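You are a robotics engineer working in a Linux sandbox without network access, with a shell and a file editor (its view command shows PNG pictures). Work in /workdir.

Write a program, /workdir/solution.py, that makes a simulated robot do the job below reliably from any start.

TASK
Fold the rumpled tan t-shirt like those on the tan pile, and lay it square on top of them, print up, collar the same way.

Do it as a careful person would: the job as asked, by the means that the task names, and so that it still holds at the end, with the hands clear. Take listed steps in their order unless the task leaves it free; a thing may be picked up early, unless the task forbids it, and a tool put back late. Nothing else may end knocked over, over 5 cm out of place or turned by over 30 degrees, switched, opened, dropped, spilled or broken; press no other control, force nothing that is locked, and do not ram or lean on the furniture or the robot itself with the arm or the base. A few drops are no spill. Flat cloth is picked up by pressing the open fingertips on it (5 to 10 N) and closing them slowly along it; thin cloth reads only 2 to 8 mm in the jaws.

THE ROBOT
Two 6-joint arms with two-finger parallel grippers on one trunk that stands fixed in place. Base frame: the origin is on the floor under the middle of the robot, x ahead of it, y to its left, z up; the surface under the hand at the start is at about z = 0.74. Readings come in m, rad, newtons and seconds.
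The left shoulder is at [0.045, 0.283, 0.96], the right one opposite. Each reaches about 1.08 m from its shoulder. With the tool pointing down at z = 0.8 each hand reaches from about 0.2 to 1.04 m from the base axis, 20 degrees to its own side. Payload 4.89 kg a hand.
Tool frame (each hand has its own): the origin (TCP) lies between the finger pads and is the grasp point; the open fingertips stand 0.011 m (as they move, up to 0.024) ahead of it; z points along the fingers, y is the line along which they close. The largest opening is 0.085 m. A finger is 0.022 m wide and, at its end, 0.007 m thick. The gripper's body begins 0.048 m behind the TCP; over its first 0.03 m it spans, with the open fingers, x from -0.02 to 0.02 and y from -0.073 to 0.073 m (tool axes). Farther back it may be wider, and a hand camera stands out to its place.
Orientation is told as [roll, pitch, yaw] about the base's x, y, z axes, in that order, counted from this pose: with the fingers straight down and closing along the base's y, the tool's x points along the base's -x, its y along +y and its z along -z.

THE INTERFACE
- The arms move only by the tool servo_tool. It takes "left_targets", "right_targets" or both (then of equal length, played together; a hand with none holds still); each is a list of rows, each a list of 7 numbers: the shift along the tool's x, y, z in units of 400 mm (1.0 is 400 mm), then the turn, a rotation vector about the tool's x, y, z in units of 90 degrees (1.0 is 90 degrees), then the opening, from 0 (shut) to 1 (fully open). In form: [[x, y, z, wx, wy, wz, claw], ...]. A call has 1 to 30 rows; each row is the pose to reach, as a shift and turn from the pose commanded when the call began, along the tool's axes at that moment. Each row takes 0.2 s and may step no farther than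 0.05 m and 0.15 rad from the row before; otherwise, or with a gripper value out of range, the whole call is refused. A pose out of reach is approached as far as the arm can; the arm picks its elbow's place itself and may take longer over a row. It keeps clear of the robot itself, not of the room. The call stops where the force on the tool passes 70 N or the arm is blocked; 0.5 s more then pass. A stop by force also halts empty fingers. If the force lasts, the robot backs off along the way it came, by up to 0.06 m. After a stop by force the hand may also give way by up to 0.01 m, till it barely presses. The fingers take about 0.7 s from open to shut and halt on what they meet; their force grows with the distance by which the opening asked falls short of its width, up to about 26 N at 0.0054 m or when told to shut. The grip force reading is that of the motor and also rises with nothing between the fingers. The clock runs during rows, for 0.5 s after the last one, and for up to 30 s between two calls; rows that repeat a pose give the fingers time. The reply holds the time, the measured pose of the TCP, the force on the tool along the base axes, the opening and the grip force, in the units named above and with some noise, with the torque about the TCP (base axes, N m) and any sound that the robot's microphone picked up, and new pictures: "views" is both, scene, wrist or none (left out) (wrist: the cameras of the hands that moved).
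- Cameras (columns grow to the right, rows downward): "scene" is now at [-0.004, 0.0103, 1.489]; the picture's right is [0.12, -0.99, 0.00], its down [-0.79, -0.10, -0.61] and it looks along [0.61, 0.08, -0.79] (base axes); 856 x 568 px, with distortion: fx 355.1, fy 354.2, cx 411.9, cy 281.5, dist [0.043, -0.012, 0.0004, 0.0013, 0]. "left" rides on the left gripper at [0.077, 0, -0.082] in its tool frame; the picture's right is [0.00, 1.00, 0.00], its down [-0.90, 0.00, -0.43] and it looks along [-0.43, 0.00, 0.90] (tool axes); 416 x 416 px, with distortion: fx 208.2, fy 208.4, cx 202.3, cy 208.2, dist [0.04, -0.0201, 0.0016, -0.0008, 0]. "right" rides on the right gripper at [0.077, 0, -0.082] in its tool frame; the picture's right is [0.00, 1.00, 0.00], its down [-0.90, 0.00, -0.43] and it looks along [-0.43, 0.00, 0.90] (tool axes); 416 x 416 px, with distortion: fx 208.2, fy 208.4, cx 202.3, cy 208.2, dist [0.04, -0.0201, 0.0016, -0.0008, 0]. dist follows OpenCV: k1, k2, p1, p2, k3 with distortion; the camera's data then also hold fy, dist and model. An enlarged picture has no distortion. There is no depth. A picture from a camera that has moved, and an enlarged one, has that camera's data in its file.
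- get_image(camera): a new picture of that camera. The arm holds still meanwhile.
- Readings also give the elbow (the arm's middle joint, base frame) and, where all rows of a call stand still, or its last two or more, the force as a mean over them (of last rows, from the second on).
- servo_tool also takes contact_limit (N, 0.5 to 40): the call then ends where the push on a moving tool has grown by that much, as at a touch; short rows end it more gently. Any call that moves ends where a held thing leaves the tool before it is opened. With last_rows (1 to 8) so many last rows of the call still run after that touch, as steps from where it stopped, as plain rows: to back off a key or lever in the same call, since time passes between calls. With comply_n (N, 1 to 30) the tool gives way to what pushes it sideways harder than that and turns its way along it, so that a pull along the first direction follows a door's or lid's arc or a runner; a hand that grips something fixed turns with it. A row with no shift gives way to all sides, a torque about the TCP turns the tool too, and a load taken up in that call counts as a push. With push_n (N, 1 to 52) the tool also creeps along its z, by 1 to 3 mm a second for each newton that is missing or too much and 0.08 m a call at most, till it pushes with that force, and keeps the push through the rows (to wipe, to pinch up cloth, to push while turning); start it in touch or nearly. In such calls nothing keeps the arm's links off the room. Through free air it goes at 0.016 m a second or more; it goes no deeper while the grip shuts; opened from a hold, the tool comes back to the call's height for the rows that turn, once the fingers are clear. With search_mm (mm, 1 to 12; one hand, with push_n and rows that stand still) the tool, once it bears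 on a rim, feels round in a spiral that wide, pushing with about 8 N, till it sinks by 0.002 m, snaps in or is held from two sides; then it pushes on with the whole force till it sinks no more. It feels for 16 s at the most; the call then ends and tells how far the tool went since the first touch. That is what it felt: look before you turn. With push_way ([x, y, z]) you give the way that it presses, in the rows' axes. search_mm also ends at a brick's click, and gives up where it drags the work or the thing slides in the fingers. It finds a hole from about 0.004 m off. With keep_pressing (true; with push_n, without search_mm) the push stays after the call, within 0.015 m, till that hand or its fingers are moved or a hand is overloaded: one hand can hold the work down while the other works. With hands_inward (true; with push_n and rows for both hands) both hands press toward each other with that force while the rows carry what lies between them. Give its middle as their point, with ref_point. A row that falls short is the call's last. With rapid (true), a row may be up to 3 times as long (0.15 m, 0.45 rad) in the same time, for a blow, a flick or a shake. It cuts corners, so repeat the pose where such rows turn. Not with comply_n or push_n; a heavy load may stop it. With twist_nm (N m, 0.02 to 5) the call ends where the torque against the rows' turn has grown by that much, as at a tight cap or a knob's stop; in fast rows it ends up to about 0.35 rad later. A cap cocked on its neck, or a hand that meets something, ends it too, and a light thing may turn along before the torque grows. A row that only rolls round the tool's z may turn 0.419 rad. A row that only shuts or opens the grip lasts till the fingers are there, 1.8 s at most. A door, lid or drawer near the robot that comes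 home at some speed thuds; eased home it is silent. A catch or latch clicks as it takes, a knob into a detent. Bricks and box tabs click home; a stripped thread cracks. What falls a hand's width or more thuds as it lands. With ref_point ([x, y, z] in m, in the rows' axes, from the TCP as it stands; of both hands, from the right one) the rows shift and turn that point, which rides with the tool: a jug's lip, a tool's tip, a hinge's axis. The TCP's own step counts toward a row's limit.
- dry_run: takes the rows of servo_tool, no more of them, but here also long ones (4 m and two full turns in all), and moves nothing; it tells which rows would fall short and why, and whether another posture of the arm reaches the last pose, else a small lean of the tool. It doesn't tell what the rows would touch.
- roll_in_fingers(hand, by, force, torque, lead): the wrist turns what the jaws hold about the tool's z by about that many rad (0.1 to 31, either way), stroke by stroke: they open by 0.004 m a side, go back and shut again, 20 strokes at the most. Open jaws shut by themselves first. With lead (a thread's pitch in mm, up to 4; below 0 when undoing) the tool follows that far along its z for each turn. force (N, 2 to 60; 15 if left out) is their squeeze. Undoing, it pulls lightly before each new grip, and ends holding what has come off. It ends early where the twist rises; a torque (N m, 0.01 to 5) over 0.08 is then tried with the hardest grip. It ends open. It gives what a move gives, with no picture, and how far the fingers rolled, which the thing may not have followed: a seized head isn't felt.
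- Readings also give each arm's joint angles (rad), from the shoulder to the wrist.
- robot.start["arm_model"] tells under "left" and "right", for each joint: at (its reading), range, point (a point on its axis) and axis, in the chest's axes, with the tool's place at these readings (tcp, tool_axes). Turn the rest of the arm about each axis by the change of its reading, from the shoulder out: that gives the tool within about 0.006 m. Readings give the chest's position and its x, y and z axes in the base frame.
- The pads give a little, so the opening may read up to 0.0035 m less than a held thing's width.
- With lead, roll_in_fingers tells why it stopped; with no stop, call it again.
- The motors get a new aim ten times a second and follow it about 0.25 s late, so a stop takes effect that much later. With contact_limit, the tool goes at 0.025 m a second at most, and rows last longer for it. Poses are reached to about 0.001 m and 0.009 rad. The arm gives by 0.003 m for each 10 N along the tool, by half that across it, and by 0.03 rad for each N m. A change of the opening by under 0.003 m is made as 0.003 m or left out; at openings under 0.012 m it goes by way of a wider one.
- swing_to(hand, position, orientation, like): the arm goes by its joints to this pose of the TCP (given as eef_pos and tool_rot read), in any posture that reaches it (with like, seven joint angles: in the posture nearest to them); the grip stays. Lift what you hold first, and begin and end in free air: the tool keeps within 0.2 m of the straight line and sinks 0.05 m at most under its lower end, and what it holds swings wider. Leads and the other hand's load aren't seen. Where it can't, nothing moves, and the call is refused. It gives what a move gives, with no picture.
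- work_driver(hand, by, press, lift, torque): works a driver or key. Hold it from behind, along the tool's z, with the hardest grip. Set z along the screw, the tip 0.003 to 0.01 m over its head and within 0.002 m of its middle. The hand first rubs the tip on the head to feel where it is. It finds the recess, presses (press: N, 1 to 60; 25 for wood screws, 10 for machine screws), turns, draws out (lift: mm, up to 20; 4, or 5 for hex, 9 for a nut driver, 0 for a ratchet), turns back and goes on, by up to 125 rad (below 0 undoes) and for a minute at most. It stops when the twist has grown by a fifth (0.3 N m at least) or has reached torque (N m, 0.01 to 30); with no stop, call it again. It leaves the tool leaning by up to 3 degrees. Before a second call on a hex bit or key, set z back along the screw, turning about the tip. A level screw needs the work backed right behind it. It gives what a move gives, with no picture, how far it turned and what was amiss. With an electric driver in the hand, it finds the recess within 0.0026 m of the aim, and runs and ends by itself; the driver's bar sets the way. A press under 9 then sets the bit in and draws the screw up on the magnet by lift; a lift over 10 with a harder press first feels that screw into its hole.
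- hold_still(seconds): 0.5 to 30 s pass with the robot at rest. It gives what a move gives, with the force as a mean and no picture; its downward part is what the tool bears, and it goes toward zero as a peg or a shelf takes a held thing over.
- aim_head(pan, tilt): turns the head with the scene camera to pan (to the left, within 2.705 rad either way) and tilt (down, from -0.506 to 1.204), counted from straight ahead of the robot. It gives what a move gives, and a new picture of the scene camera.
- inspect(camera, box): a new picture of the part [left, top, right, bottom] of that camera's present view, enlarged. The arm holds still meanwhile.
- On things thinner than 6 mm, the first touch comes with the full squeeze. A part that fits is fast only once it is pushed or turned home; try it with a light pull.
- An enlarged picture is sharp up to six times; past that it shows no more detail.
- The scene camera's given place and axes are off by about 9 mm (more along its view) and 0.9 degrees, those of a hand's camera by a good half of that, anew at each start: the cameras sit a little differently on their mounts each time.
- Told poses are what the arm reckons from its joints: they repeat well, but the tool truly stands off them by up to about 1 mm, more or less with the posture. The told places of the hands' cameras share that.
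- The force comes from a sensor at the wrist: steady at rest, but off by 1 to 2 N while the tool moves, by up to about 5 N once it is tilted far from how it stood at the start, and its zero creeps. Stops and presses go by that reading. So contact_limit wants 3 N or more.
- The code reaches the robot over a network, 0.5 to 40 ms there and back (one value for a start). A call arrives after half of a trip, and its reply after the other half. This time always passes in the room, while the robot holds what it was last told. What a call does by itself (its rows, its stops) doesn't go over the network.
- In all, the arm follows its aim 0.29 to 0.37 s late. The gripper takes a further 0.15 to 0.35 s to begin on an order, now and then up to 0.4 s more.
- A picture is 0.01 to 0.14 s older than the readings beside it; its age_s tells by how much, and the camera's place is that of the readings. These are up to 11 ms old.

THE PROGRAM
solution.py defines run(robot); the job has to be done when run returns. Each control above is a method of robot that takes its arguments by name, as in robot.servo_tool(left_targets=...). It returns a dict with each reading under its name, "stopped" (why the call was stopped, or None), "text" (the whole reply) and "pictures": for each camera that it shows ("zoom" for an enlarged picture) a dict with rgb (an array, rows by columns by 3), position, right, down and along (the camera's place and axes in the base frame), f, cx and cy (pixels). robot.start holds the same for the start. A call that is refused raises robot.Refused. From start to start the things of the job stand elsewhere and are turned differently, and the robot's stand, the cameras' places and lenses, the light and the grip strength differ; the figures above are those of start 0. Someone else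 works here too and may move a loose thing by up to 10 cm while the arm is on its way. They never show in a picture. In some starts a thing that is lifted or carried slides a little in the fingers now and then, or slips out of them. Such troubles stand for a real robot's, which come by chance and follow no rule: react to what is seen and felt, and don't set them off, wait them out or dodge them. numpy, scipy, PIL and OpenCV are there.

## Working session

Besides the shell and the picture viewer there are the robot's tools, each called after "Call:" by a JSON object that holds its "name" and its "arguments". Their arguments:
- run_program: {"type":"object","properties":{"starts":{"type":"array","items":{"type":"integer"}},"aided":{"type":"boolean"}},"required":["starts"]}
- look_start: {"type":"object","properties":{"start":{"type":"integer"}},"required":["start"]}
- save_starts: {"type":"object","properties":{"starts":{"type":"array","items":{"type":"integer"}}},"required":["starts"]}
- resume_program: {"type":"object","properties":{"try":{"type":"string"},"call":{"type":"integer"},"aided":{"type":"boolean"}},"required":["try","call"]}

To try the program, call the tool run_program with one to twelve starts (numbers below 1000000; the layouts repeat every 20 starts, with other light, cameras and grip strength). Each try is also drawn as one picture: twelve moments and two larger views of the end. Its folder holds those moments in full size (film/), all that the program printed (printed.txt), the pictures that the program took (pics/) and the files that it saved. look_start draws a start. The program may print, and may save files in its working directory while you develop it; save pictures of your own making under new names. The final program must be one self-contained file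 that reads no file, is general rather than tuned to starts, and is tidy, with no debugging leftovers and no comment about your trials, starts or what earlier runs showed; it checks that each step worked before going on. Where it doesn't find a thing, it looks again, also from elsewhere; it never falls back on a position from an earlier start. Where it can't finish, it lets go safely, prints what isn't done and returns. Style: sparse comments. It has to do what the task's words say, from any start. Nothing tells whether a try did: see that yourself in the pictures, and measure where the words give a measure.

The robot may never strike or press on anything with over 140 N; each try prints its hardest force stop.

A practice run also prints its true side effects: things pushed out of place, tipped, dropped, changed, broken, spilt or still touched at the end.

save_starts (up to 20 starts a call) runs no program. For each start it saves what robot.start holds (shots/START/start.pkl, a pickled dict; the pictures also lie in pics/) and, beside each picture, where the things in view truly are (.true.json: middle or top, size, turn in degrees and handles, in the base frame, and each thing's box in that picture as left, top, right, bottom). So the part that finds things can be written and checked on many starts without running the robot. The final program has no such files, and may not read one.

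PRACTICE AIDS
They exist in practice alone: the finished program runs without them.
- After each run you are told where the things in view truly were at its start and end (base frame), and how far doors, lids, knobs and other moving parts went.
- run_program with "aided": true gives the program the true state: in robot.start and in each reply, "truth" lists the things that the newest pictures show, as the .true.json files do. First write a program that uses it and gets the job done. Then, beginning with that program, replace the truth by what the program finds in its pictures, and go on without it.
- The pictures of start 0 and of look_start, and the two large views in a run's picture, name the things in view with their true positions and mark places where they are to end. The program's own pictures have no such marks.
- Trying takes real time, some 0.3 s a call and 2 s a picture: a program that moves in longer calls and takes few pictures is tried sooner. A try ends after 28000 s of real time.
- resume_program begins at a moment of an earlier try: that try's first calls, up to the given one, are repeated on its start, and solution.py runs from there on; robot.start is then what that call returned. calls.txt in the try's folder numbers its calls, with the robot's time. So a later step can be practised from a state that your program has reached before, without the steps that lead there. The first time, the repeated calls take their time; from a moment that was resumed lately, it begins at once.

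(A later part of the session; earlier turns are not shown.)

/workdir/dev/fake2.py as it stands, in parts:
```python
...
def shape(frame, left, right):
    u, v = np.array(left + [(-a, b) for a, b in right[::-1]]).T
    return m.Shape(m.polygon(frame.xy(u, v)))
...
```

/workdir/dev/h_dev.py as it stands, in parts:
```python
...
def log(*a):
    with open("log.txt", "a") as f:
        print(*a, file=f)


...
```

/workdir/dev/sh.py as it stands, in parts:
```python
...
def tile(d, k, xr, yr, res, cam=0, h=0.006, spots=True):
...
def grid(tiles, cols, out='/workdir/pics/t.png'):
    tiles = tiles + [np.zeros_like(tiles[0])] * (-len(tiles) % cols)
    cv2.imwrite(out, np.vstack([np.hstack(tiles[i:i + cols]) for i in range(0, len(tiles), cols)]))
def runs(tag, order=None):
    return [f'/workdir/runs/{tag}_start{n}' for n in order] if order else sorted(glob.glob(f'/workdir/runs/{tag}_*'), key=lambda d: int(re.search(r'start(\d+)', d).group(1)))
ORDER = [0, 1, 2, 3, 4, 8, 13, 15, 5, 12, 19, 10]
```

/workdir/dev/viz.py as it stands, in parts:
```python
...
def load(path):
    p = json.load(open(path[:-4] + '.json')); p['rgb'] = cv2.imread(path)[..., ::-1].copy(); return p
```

View /workdir/pics/t.png

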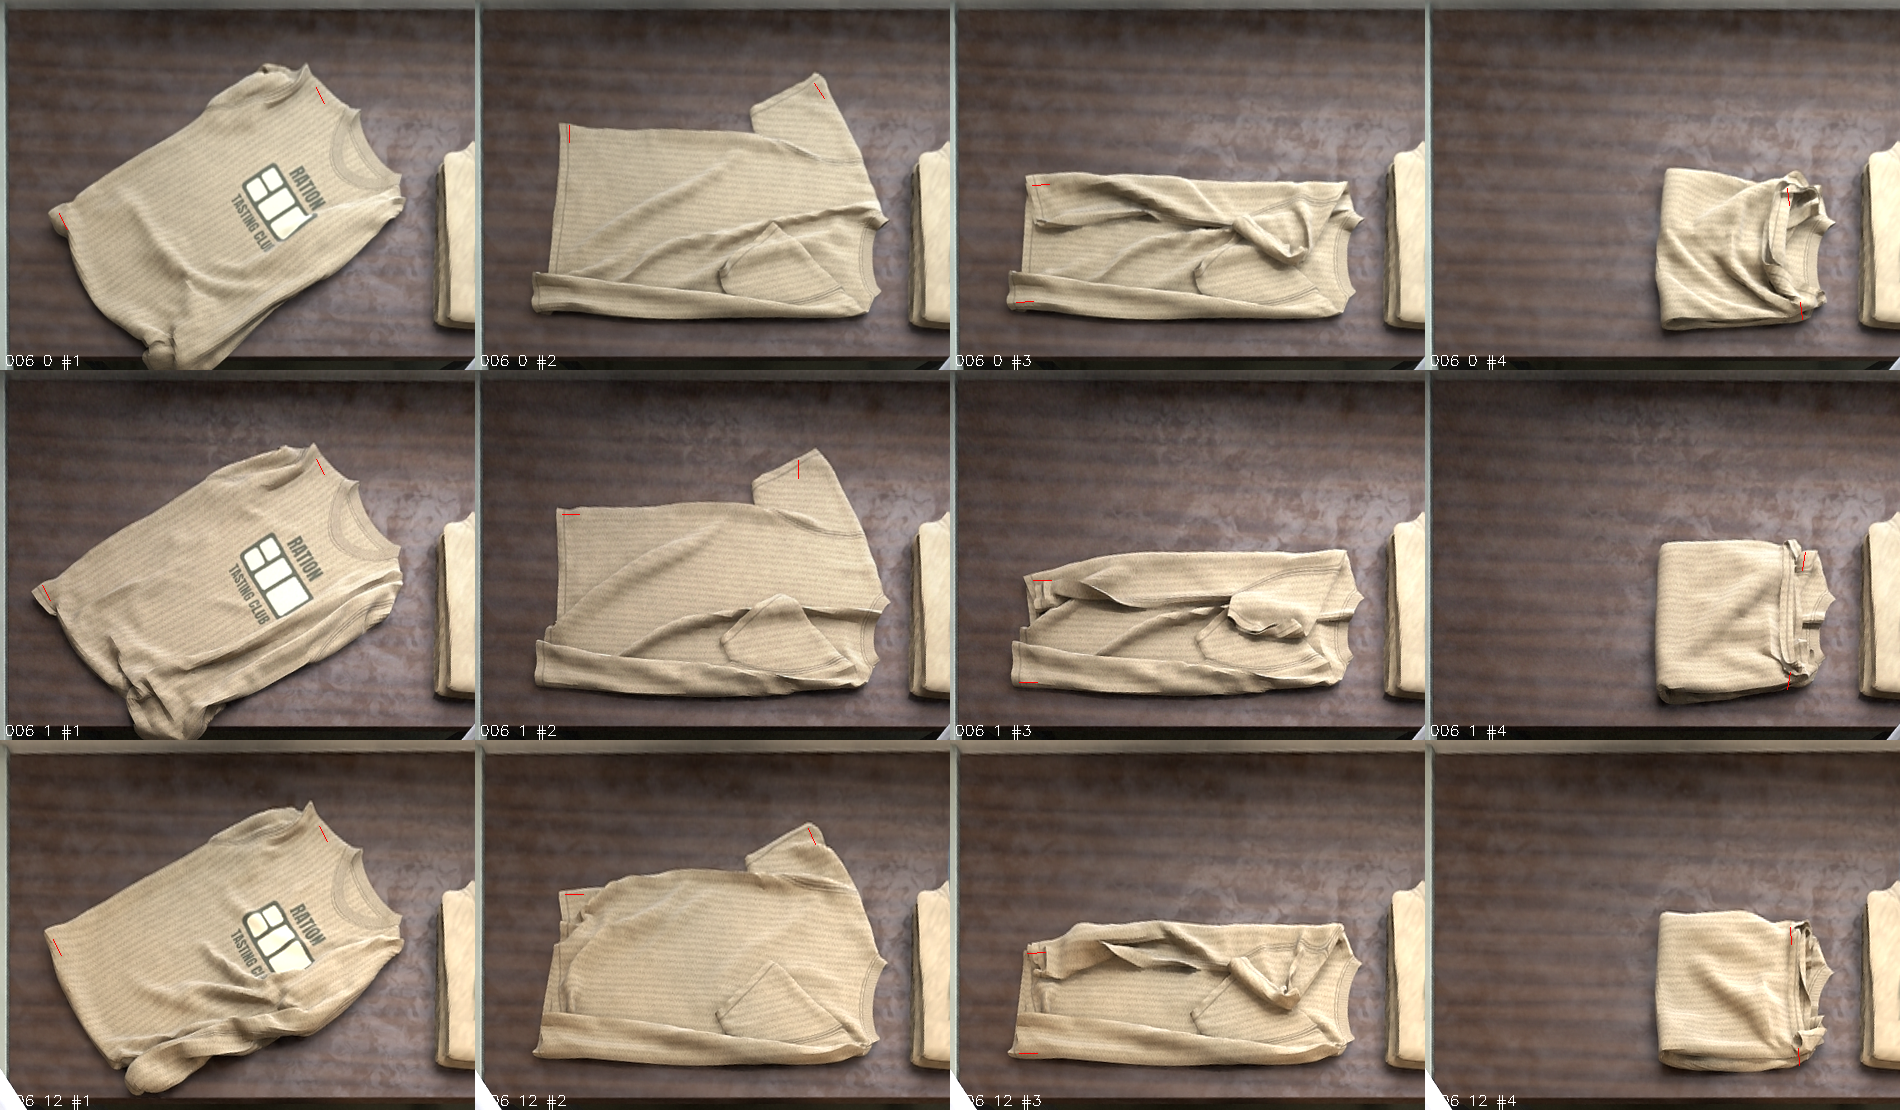

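View /workdir/start0/pics/000_scene.png

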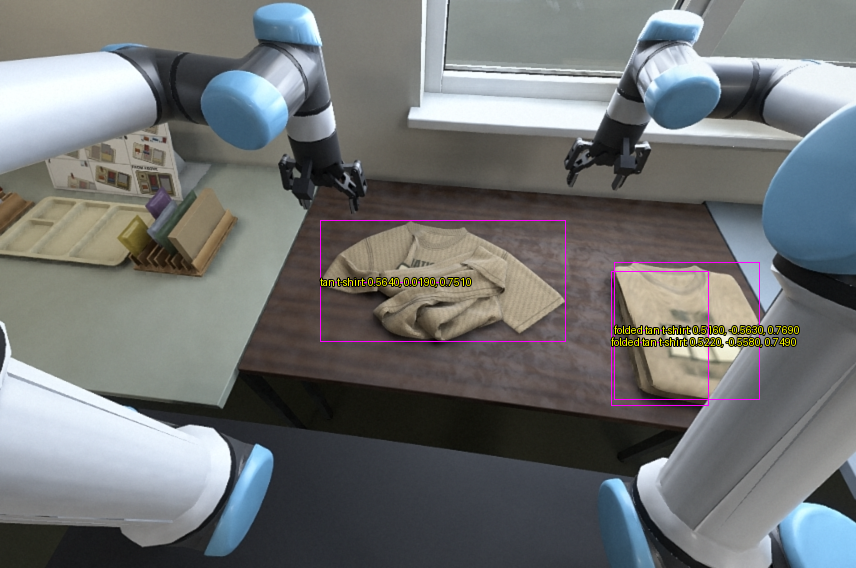

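```bash
cd /workdir; cat > /tmp/s.py <<'E'
exec(open('dev/sh.py').read())
R=runs('006',ORDER)
T=[]
for d in R:
    T.append(tile(d,4,(0.28,0.72),(-0.45,0.05),0.0016,0,h=0.015))
grid(T,6,'pics/t1.png')
T=[]
for d in R:
    T.append(tile(d,5,(0.28,0.76),(-0.78,-0.3),0.0016,0,h=0.05))
grid(T,6,'pics/t2.png')
a,b=cv2.imread('pics/t1.png'),cv2.imread('pics/t2.png')
w=max(a.shape[1],b.shape[1])
cv2.imwrite('pics/t.png',np.vstack([np.pad(x,((0,0),(0,w-x.shape[1]),(0,0))) for x in (a,b)]))
E
python /tmp/s.py; grep -n "fold_hem\|stack" runs/006_start1/log.txt | cut -c1-260; sed -n 60,100p runs/006_start1/calls.txt | cut -c1-200
```

```text
57:53 _run_code/fold_hem/move t=142.9 real=1418 | l [0.626, -0.281, 0.788] F=[-0.9, -0.3, 1.0] o=2.5 g=6.4 | r [0.357, -0.271, 0.807] F=[1.1, -0.1, 0.1] o=3.1 g=4.7 
59:55 fold_hem/let_go/move t=145.2 real=1449 | l [0.624, -0.304, 0.788] F=[-0.3, 0.7, 0.9] o=19.6 g=0.1 | r [0.357, -0.271, 0.807] F=[1.0, -0.2, -0.6] o=19.9 g=0.0 
70:65 _run_code/stack/move t=170.0 real=1822 | l [0.355, -0.286, 1.133] F=[-1.9, -0.6, -1.3] o=7.6 g=34.3 | r [0.356, -0.51, 1.132] F=[-1.4, 1.2, 0.3] o=3.9 g=35.3 
71:66 _run_code/stack/move t=172.5 real=1875 | l [0.332, -0.452, 1.126] F=[-1.6, -1.0, -1.4] o=7.6 g=34.1 | r [0.337, -0.677, 1.127] F=[-1.1, 1.1, -0.8] o=3.9 g=35.0 
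72:67 _run_code/stack/move t=177.3 real=1984 | l [0.621, -0.444, 0.817] F=[-2.7, -1.2, -0.2] o=7.6 g=33.4 | r [0.627, -0.672, 0.816] F=[-1.8, 0.2, 0.3] o=3.9 g=35.1 
74:69 stack/let_go/move t=180.7 real=2029 | l [0.619, -0.374, 0.904] F=[-1.6, -1.2, -0.4] o=29.7 g=0.0 | r [0.628, -0.741, 0.904] F=[-1.8, 0.4, -0.2] o=30.0 g=0.0 
60 156.2 s servo_tool
61 157.5 s servo_tool
62 158.8 s servo_tool
63 160.9 s servo_tool
64 163.0 s servo_tool
65 170.0 s servo_tool
66 172.5 s servo_tool
67 177.3 s servo_tool
68 178.8 s servo_tool
69 180.7 s servo_tool
70 187.7 s servo_tool
71 189.8 s servo_tool
72 189.8 s inspect
73 191.6 s servo_tool
74 193.1 s servo_tool
75 194.4 s servo_tool
76 194.4 s inspect
```

View /workdir/pics/t.png

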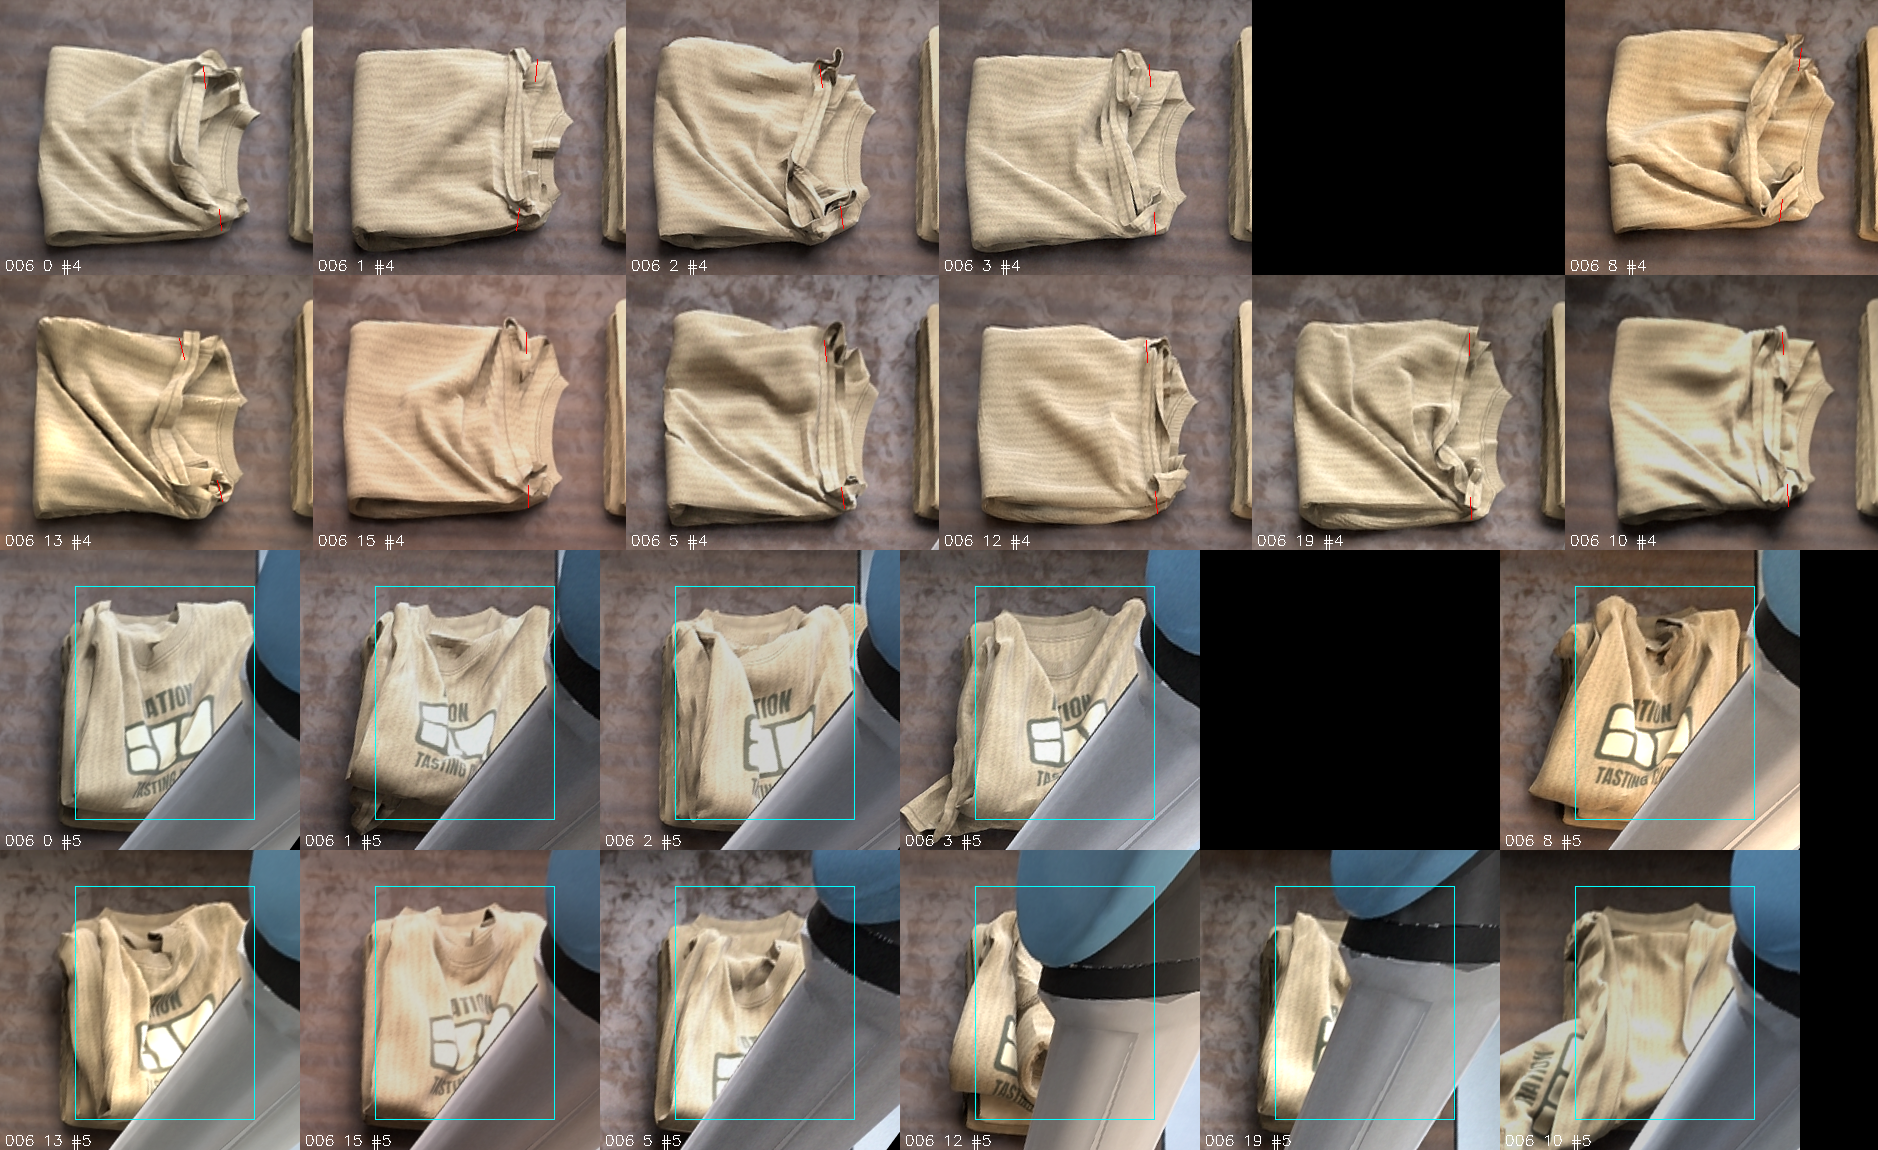

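```bash
cd /workdir; cat > /tmp/s.py <<'E'
exec(open('dev/sh.py').read())
R=runs('006',ORDER)
T=[]
for d in R:
    V=ast.literal_eval(open(d+'/log.txt').readline())
    for k in (2,3):
        t=tile(d,k,(0.3,0.9),(-0.42,0.42),0.0018,0)
        if k==3: cv2.putText(t,f"{V['hem3']} {V['in3']} {V['sleeve']} arc{V['arc3']}",(5,20),0,.6,(255,255,255))
        T.append(t)
grid(T,4)
E
python /tmp/s.py; grep -h "LOOK [456]" runs/006_start1/log.txt; python - <<'E'
import pickle
for s in (0,1,15):
  for k in (3,4,5):
    print(s,k,pickle.load(open(f'/workdir/runs/006_start{s}/look_{k}.pkl','rb'))['truth'][0])
E
```

```text
LOOK 4 after call 57 [{'own_corners': [[0.426, -0.322, 0.756], [0.617, -0.284, 0.751], [0.46, -0.242, 0.762], [0.525, -0.171, 0.752]], 'neck': [0.487, -0.342, 0.742], 'top_z': 0.789}]
LOOK 5 after call 72 [{'own_corners': [[0.628, -0.472, 0.781], [0.321, -0.42, 0.765], [0.484, -0.609, 0.78], [0.434, -0.51, 0.791]], 'neck': [0.631, -0.57, 0.781], 'top_z': 0.843}]
LOOK 6 after call 76 [{'own_corners': [[0.628, -0.472, 0.781], [0.321, -0.42, 0.765], [0.484, -0.609, 0.78], [0.434, -0.51, 0.791]], 'neck': [0.631, -0.57, 0.781], 'top_z': 0.843}]
0 3 {'name': 'tan t-shirt', 'centre': [0.489, -0.043, 0.749], 'corners': [[0.611, -0.345, 0.754], [0.632, 0.297, 0.742], [0.373, 0.33, 0.745], [0.365, -0.334, 0.749]], 'top_z': 0.777, 'own_corners': [[0.437, 0.317, 0.755], [0.546, 0.274, 0.755], [0.481, -0.246, 0.772], [0.528, -0.164, 0.747]], 'lies_open': 0.51, 'neck': [0.488, -0.346, 0.742]}
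0 4 {'name': 'tan t-shirt', 'centre': [0.482, -0.165, 0.754], 'corners': [[0.603, -0.341, 0.754], [0.633, -0.03, 0.755], [0.336, -0.022, 0.758], [0.386, -0.353, 0.746]], 'top_z': 0.795, 'own_corners': [[0.406, -0.34, 0.752], [0.556, -0.325, 0.775], [0.472, -0.238, 0.765], [0.527, -0.156, 0.747]], 'lies_open': 0.27, 'neck': [0.479, -0.336, 0.742]}
0 5 {'name': 'tan t-shirt', 'centre': [0.499, -0.557, 0.794], 'corners': [[0.384, -0.719, 0.797], [0.676, -0.666, 0.788], [0.657, -0.431, 0.793], [0.353, -0.407, 0.793]], 'top_z': 0.829, 'own_corners': [[0.665, -0.469, 0.789], [0.645, -0.649, 0.781], [0.523, -0.558, 0.784], [0.437, -0.558, 0.784]], 'lies_open': 0.27, 'neck': [0.641, -0.549, 0.787]}
1 3 {'name': 'tan t-shirt', 'centre': [0.482, -0.045, 0.748], 'corners': [[0.37, -0.331, 0.75], [0.623, -0.341, 0.749], [0.569, 0.302, 0.744], [0.359, 0.323, 0.742]], 'top_z': 0.783, 'own_corners': [[0.443, 0.317, 0.747], [0.541, 0.275, 0.751], [0.462, -0.245, 0.772], [0.527, -0.177, 0.753]], 'lies_open': 0.5, 'neck': [0.489, -0.349, 0.742]}
1 4 {'name': 'tan t-shirt', 'centre': [0.485, -0.162, 0.754], 'corners': [[0.369, -0.324, 0.75], [0.621, -0.333, 0.751], [0.629, -0.026, 0.759], [0.33, -0.02, 0.761]], 'top_z': 0.789, 'own_corners': [[0.426, -0.322, 0.756], [0.617, -0.284, 0.751], [0.46, -0.242, 0.762], [0.525, -0.171, 0.752]], 'lies_open': 0.28, 'neck': [0.487, -0.342, 0.742]}
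1 5 {'name': 'tan t-shirt', 'centre': [0.474, -0.518, 0.802], 'corners': [[0.646, -0.681, 0.808], [0.654, -0.434, 0.793], [0.315, -0.41, 0.766], [0.385, -0.663, 0.797]], 'top_z': 0.843, 'own_corners': [[0.628, -0.472, 0.781], [0.321, -0.42, 0.765], [0.484, -0.609, 0.78], [0.434, -0.51, 0.791]], 'lies_open': 0.26, 'neck': [0.631, -0.57, 0.781]}
15 3 {'name': 'tan t-shirt', 'centre': [0.485, -0.031, 0.748], 'corners': [[0.369, -0.329, 0.749], [0.616, -0.335, 0.748], [0.631, 0.307, 0.744], [0.358, 0.331, 0.755]], 'top_z': 0.779, 'own_corners': [[0.424, 0.338, 0.761], [0.563, 0.298, 0.759], [0.48, -0.228, 0.773], [0.538, -0.159, 0.745]], 'lies_open': 0.53, 'neck': [0.479, -0.337, 0.742]}
15 4 {'name': 'tan t-shirt', 'centre': [0.483, -0.156, 0.753], 'corners': [[0.615, -0.331, 0.75], [0.631, -0.011, 0.76], [0.344, -0.008, 0.751], [0.366, -0.327, 0.745]], 'top_z': 0.805, 'own_corners': [[0.417, -0.322, 0.755], [0.572, -0.281, 0.77], [0.469, -0.228, 0.766], [0.537, -0.16, 0.745]], 'lies_open': 0.28, 'neck': [0.478, -0.336, 0.742]}
15 5 {'name': 'tan t-shirt', 'centre': [0.48, -0.553, 0.794], 'corners': [[0.621, -0.711, 0.789], [0.612, -0.411, 0.797], [0.338, -0.404, 0.788], [0.343, -0.691, 0.795]], 'top_z': 0.824, 'own_corners': [[0.621, -0.493, 0.798], [0.623, -0.658, 0.788], [0.476, -0.565, 0.784], [0.436, -0.538, 0.784]], 'lies_open': 0.27, 'neck': [0.607, -0.571, 0.795]}
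```

View /workdir/pics/t.png

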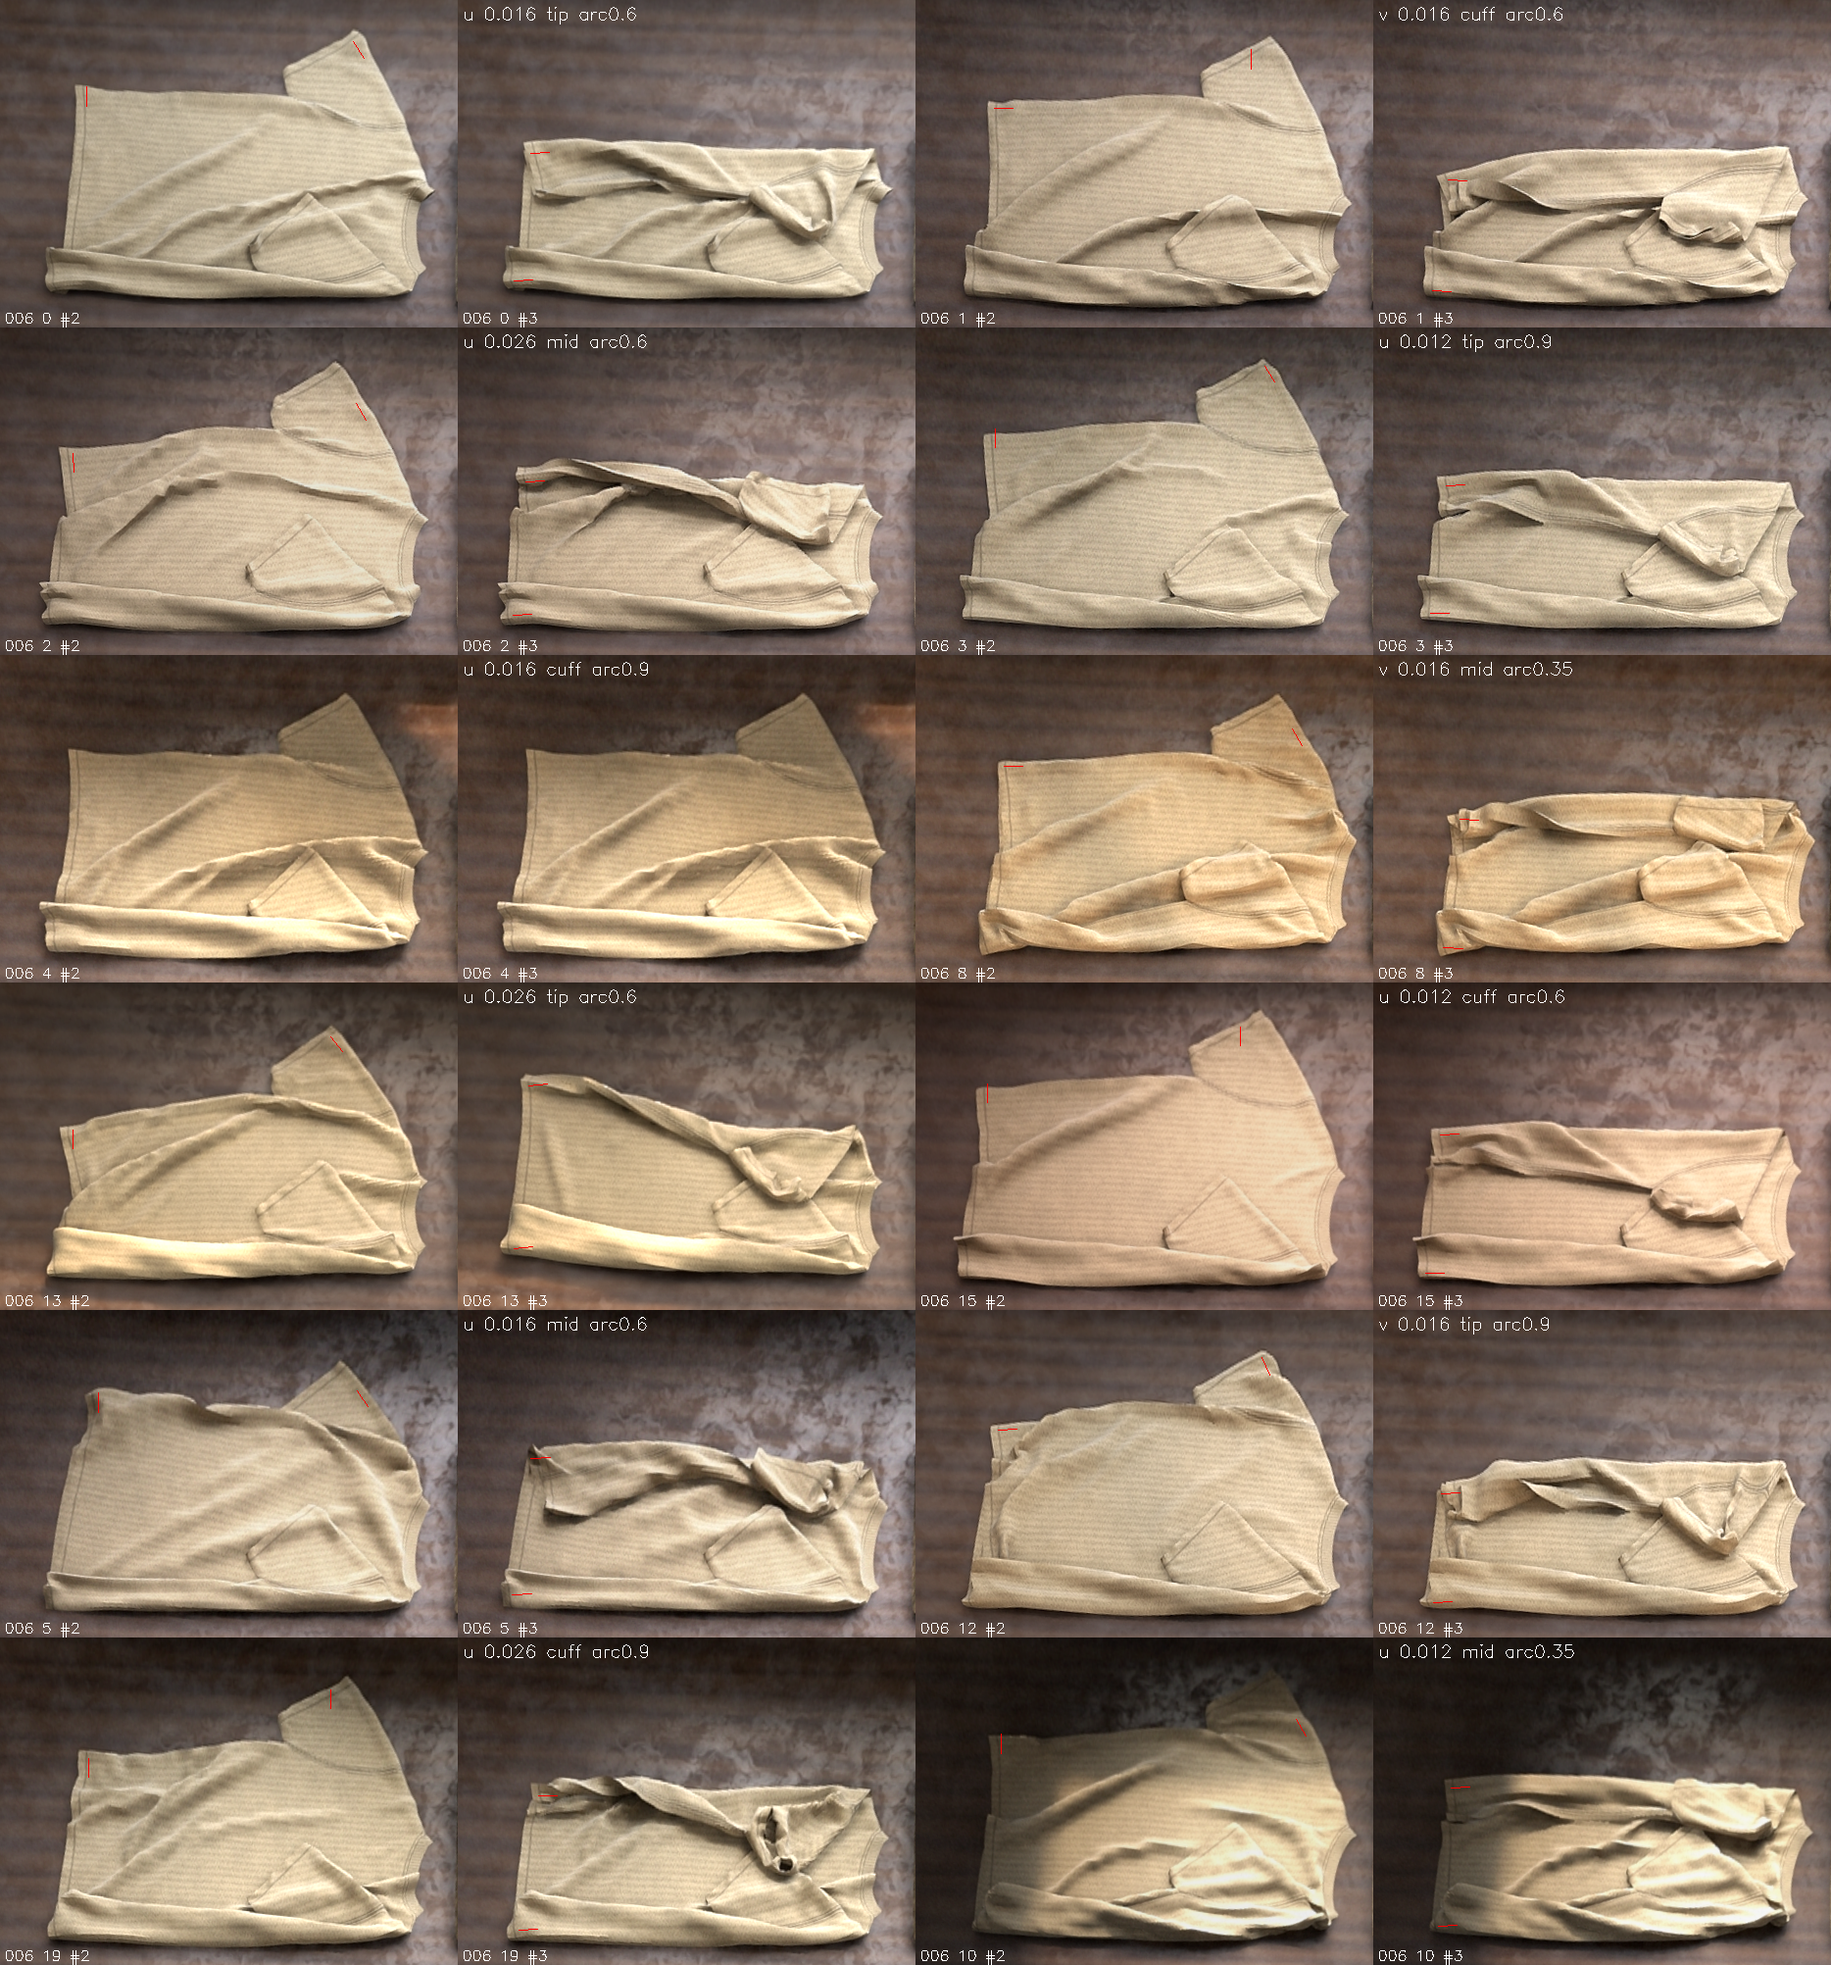

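```bash
cd /workdir; ls runs/006_start15/pics | grep scene.png; python - <<'E'
import cv2,glob,numpy as np
T=[]
for s in (15,1):
    fs=sorted(glob.glob(f'/workdir/runs/006_start{s}/pics/*_scene.png'))[2:]
    for f in fs:
        im=cv2.imread(f)[20:500,150:790]
        im=cv2.resize(im,(480,360),interpolation=cv2.INTER_AREA)
        cv2.putText(im,f[-22:],(5,15),0,.5,(0,255,255)); T.append(im)
T=T[:12]
T+= [np.zeros_like(T[0])]*(-len(T)%4)
cv2.imwrite('/workdir/pics/t.png',np.vstack([np.hstack(T[i:i+4]) for i in range(0,len(T),4)]))
E
which gcc g++ cc clang; python -c "import numba" ; pip list 2>/dev/null | head -40
```

```text
000_scene.png
001_scene.png
018_scene.png
019_scene.png
032_scene.png
043_scene.png
044_scene.png
057_scene.png
069_scene.png
081_scene.png
082_scene.png
083_scene.pngwhich: no gcc in (/usr/local/sbin:/usr/local/bin:/usr/sbin:/usr/bin:/sbin:/bin)
which: no g++ in (/usr/local/sbin:/usr/local/bin:/usr/sbin:/usr/bin:/sbin:/bin)
which: no cc in (/usr/local/sbin:/usr/local/bin:/usr/sbin:/usr/bin:/sbin:/bin)
which: no clang in (/usr/local/sbin:/usr/local/bin:/usr/sbin:/usr/bin:/sbin:/bin)
Traceback (most recent call last):
  File "<string>", line 1, in <module>
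    import numba
ModuleNotFoundError: No module named 'numba'
```

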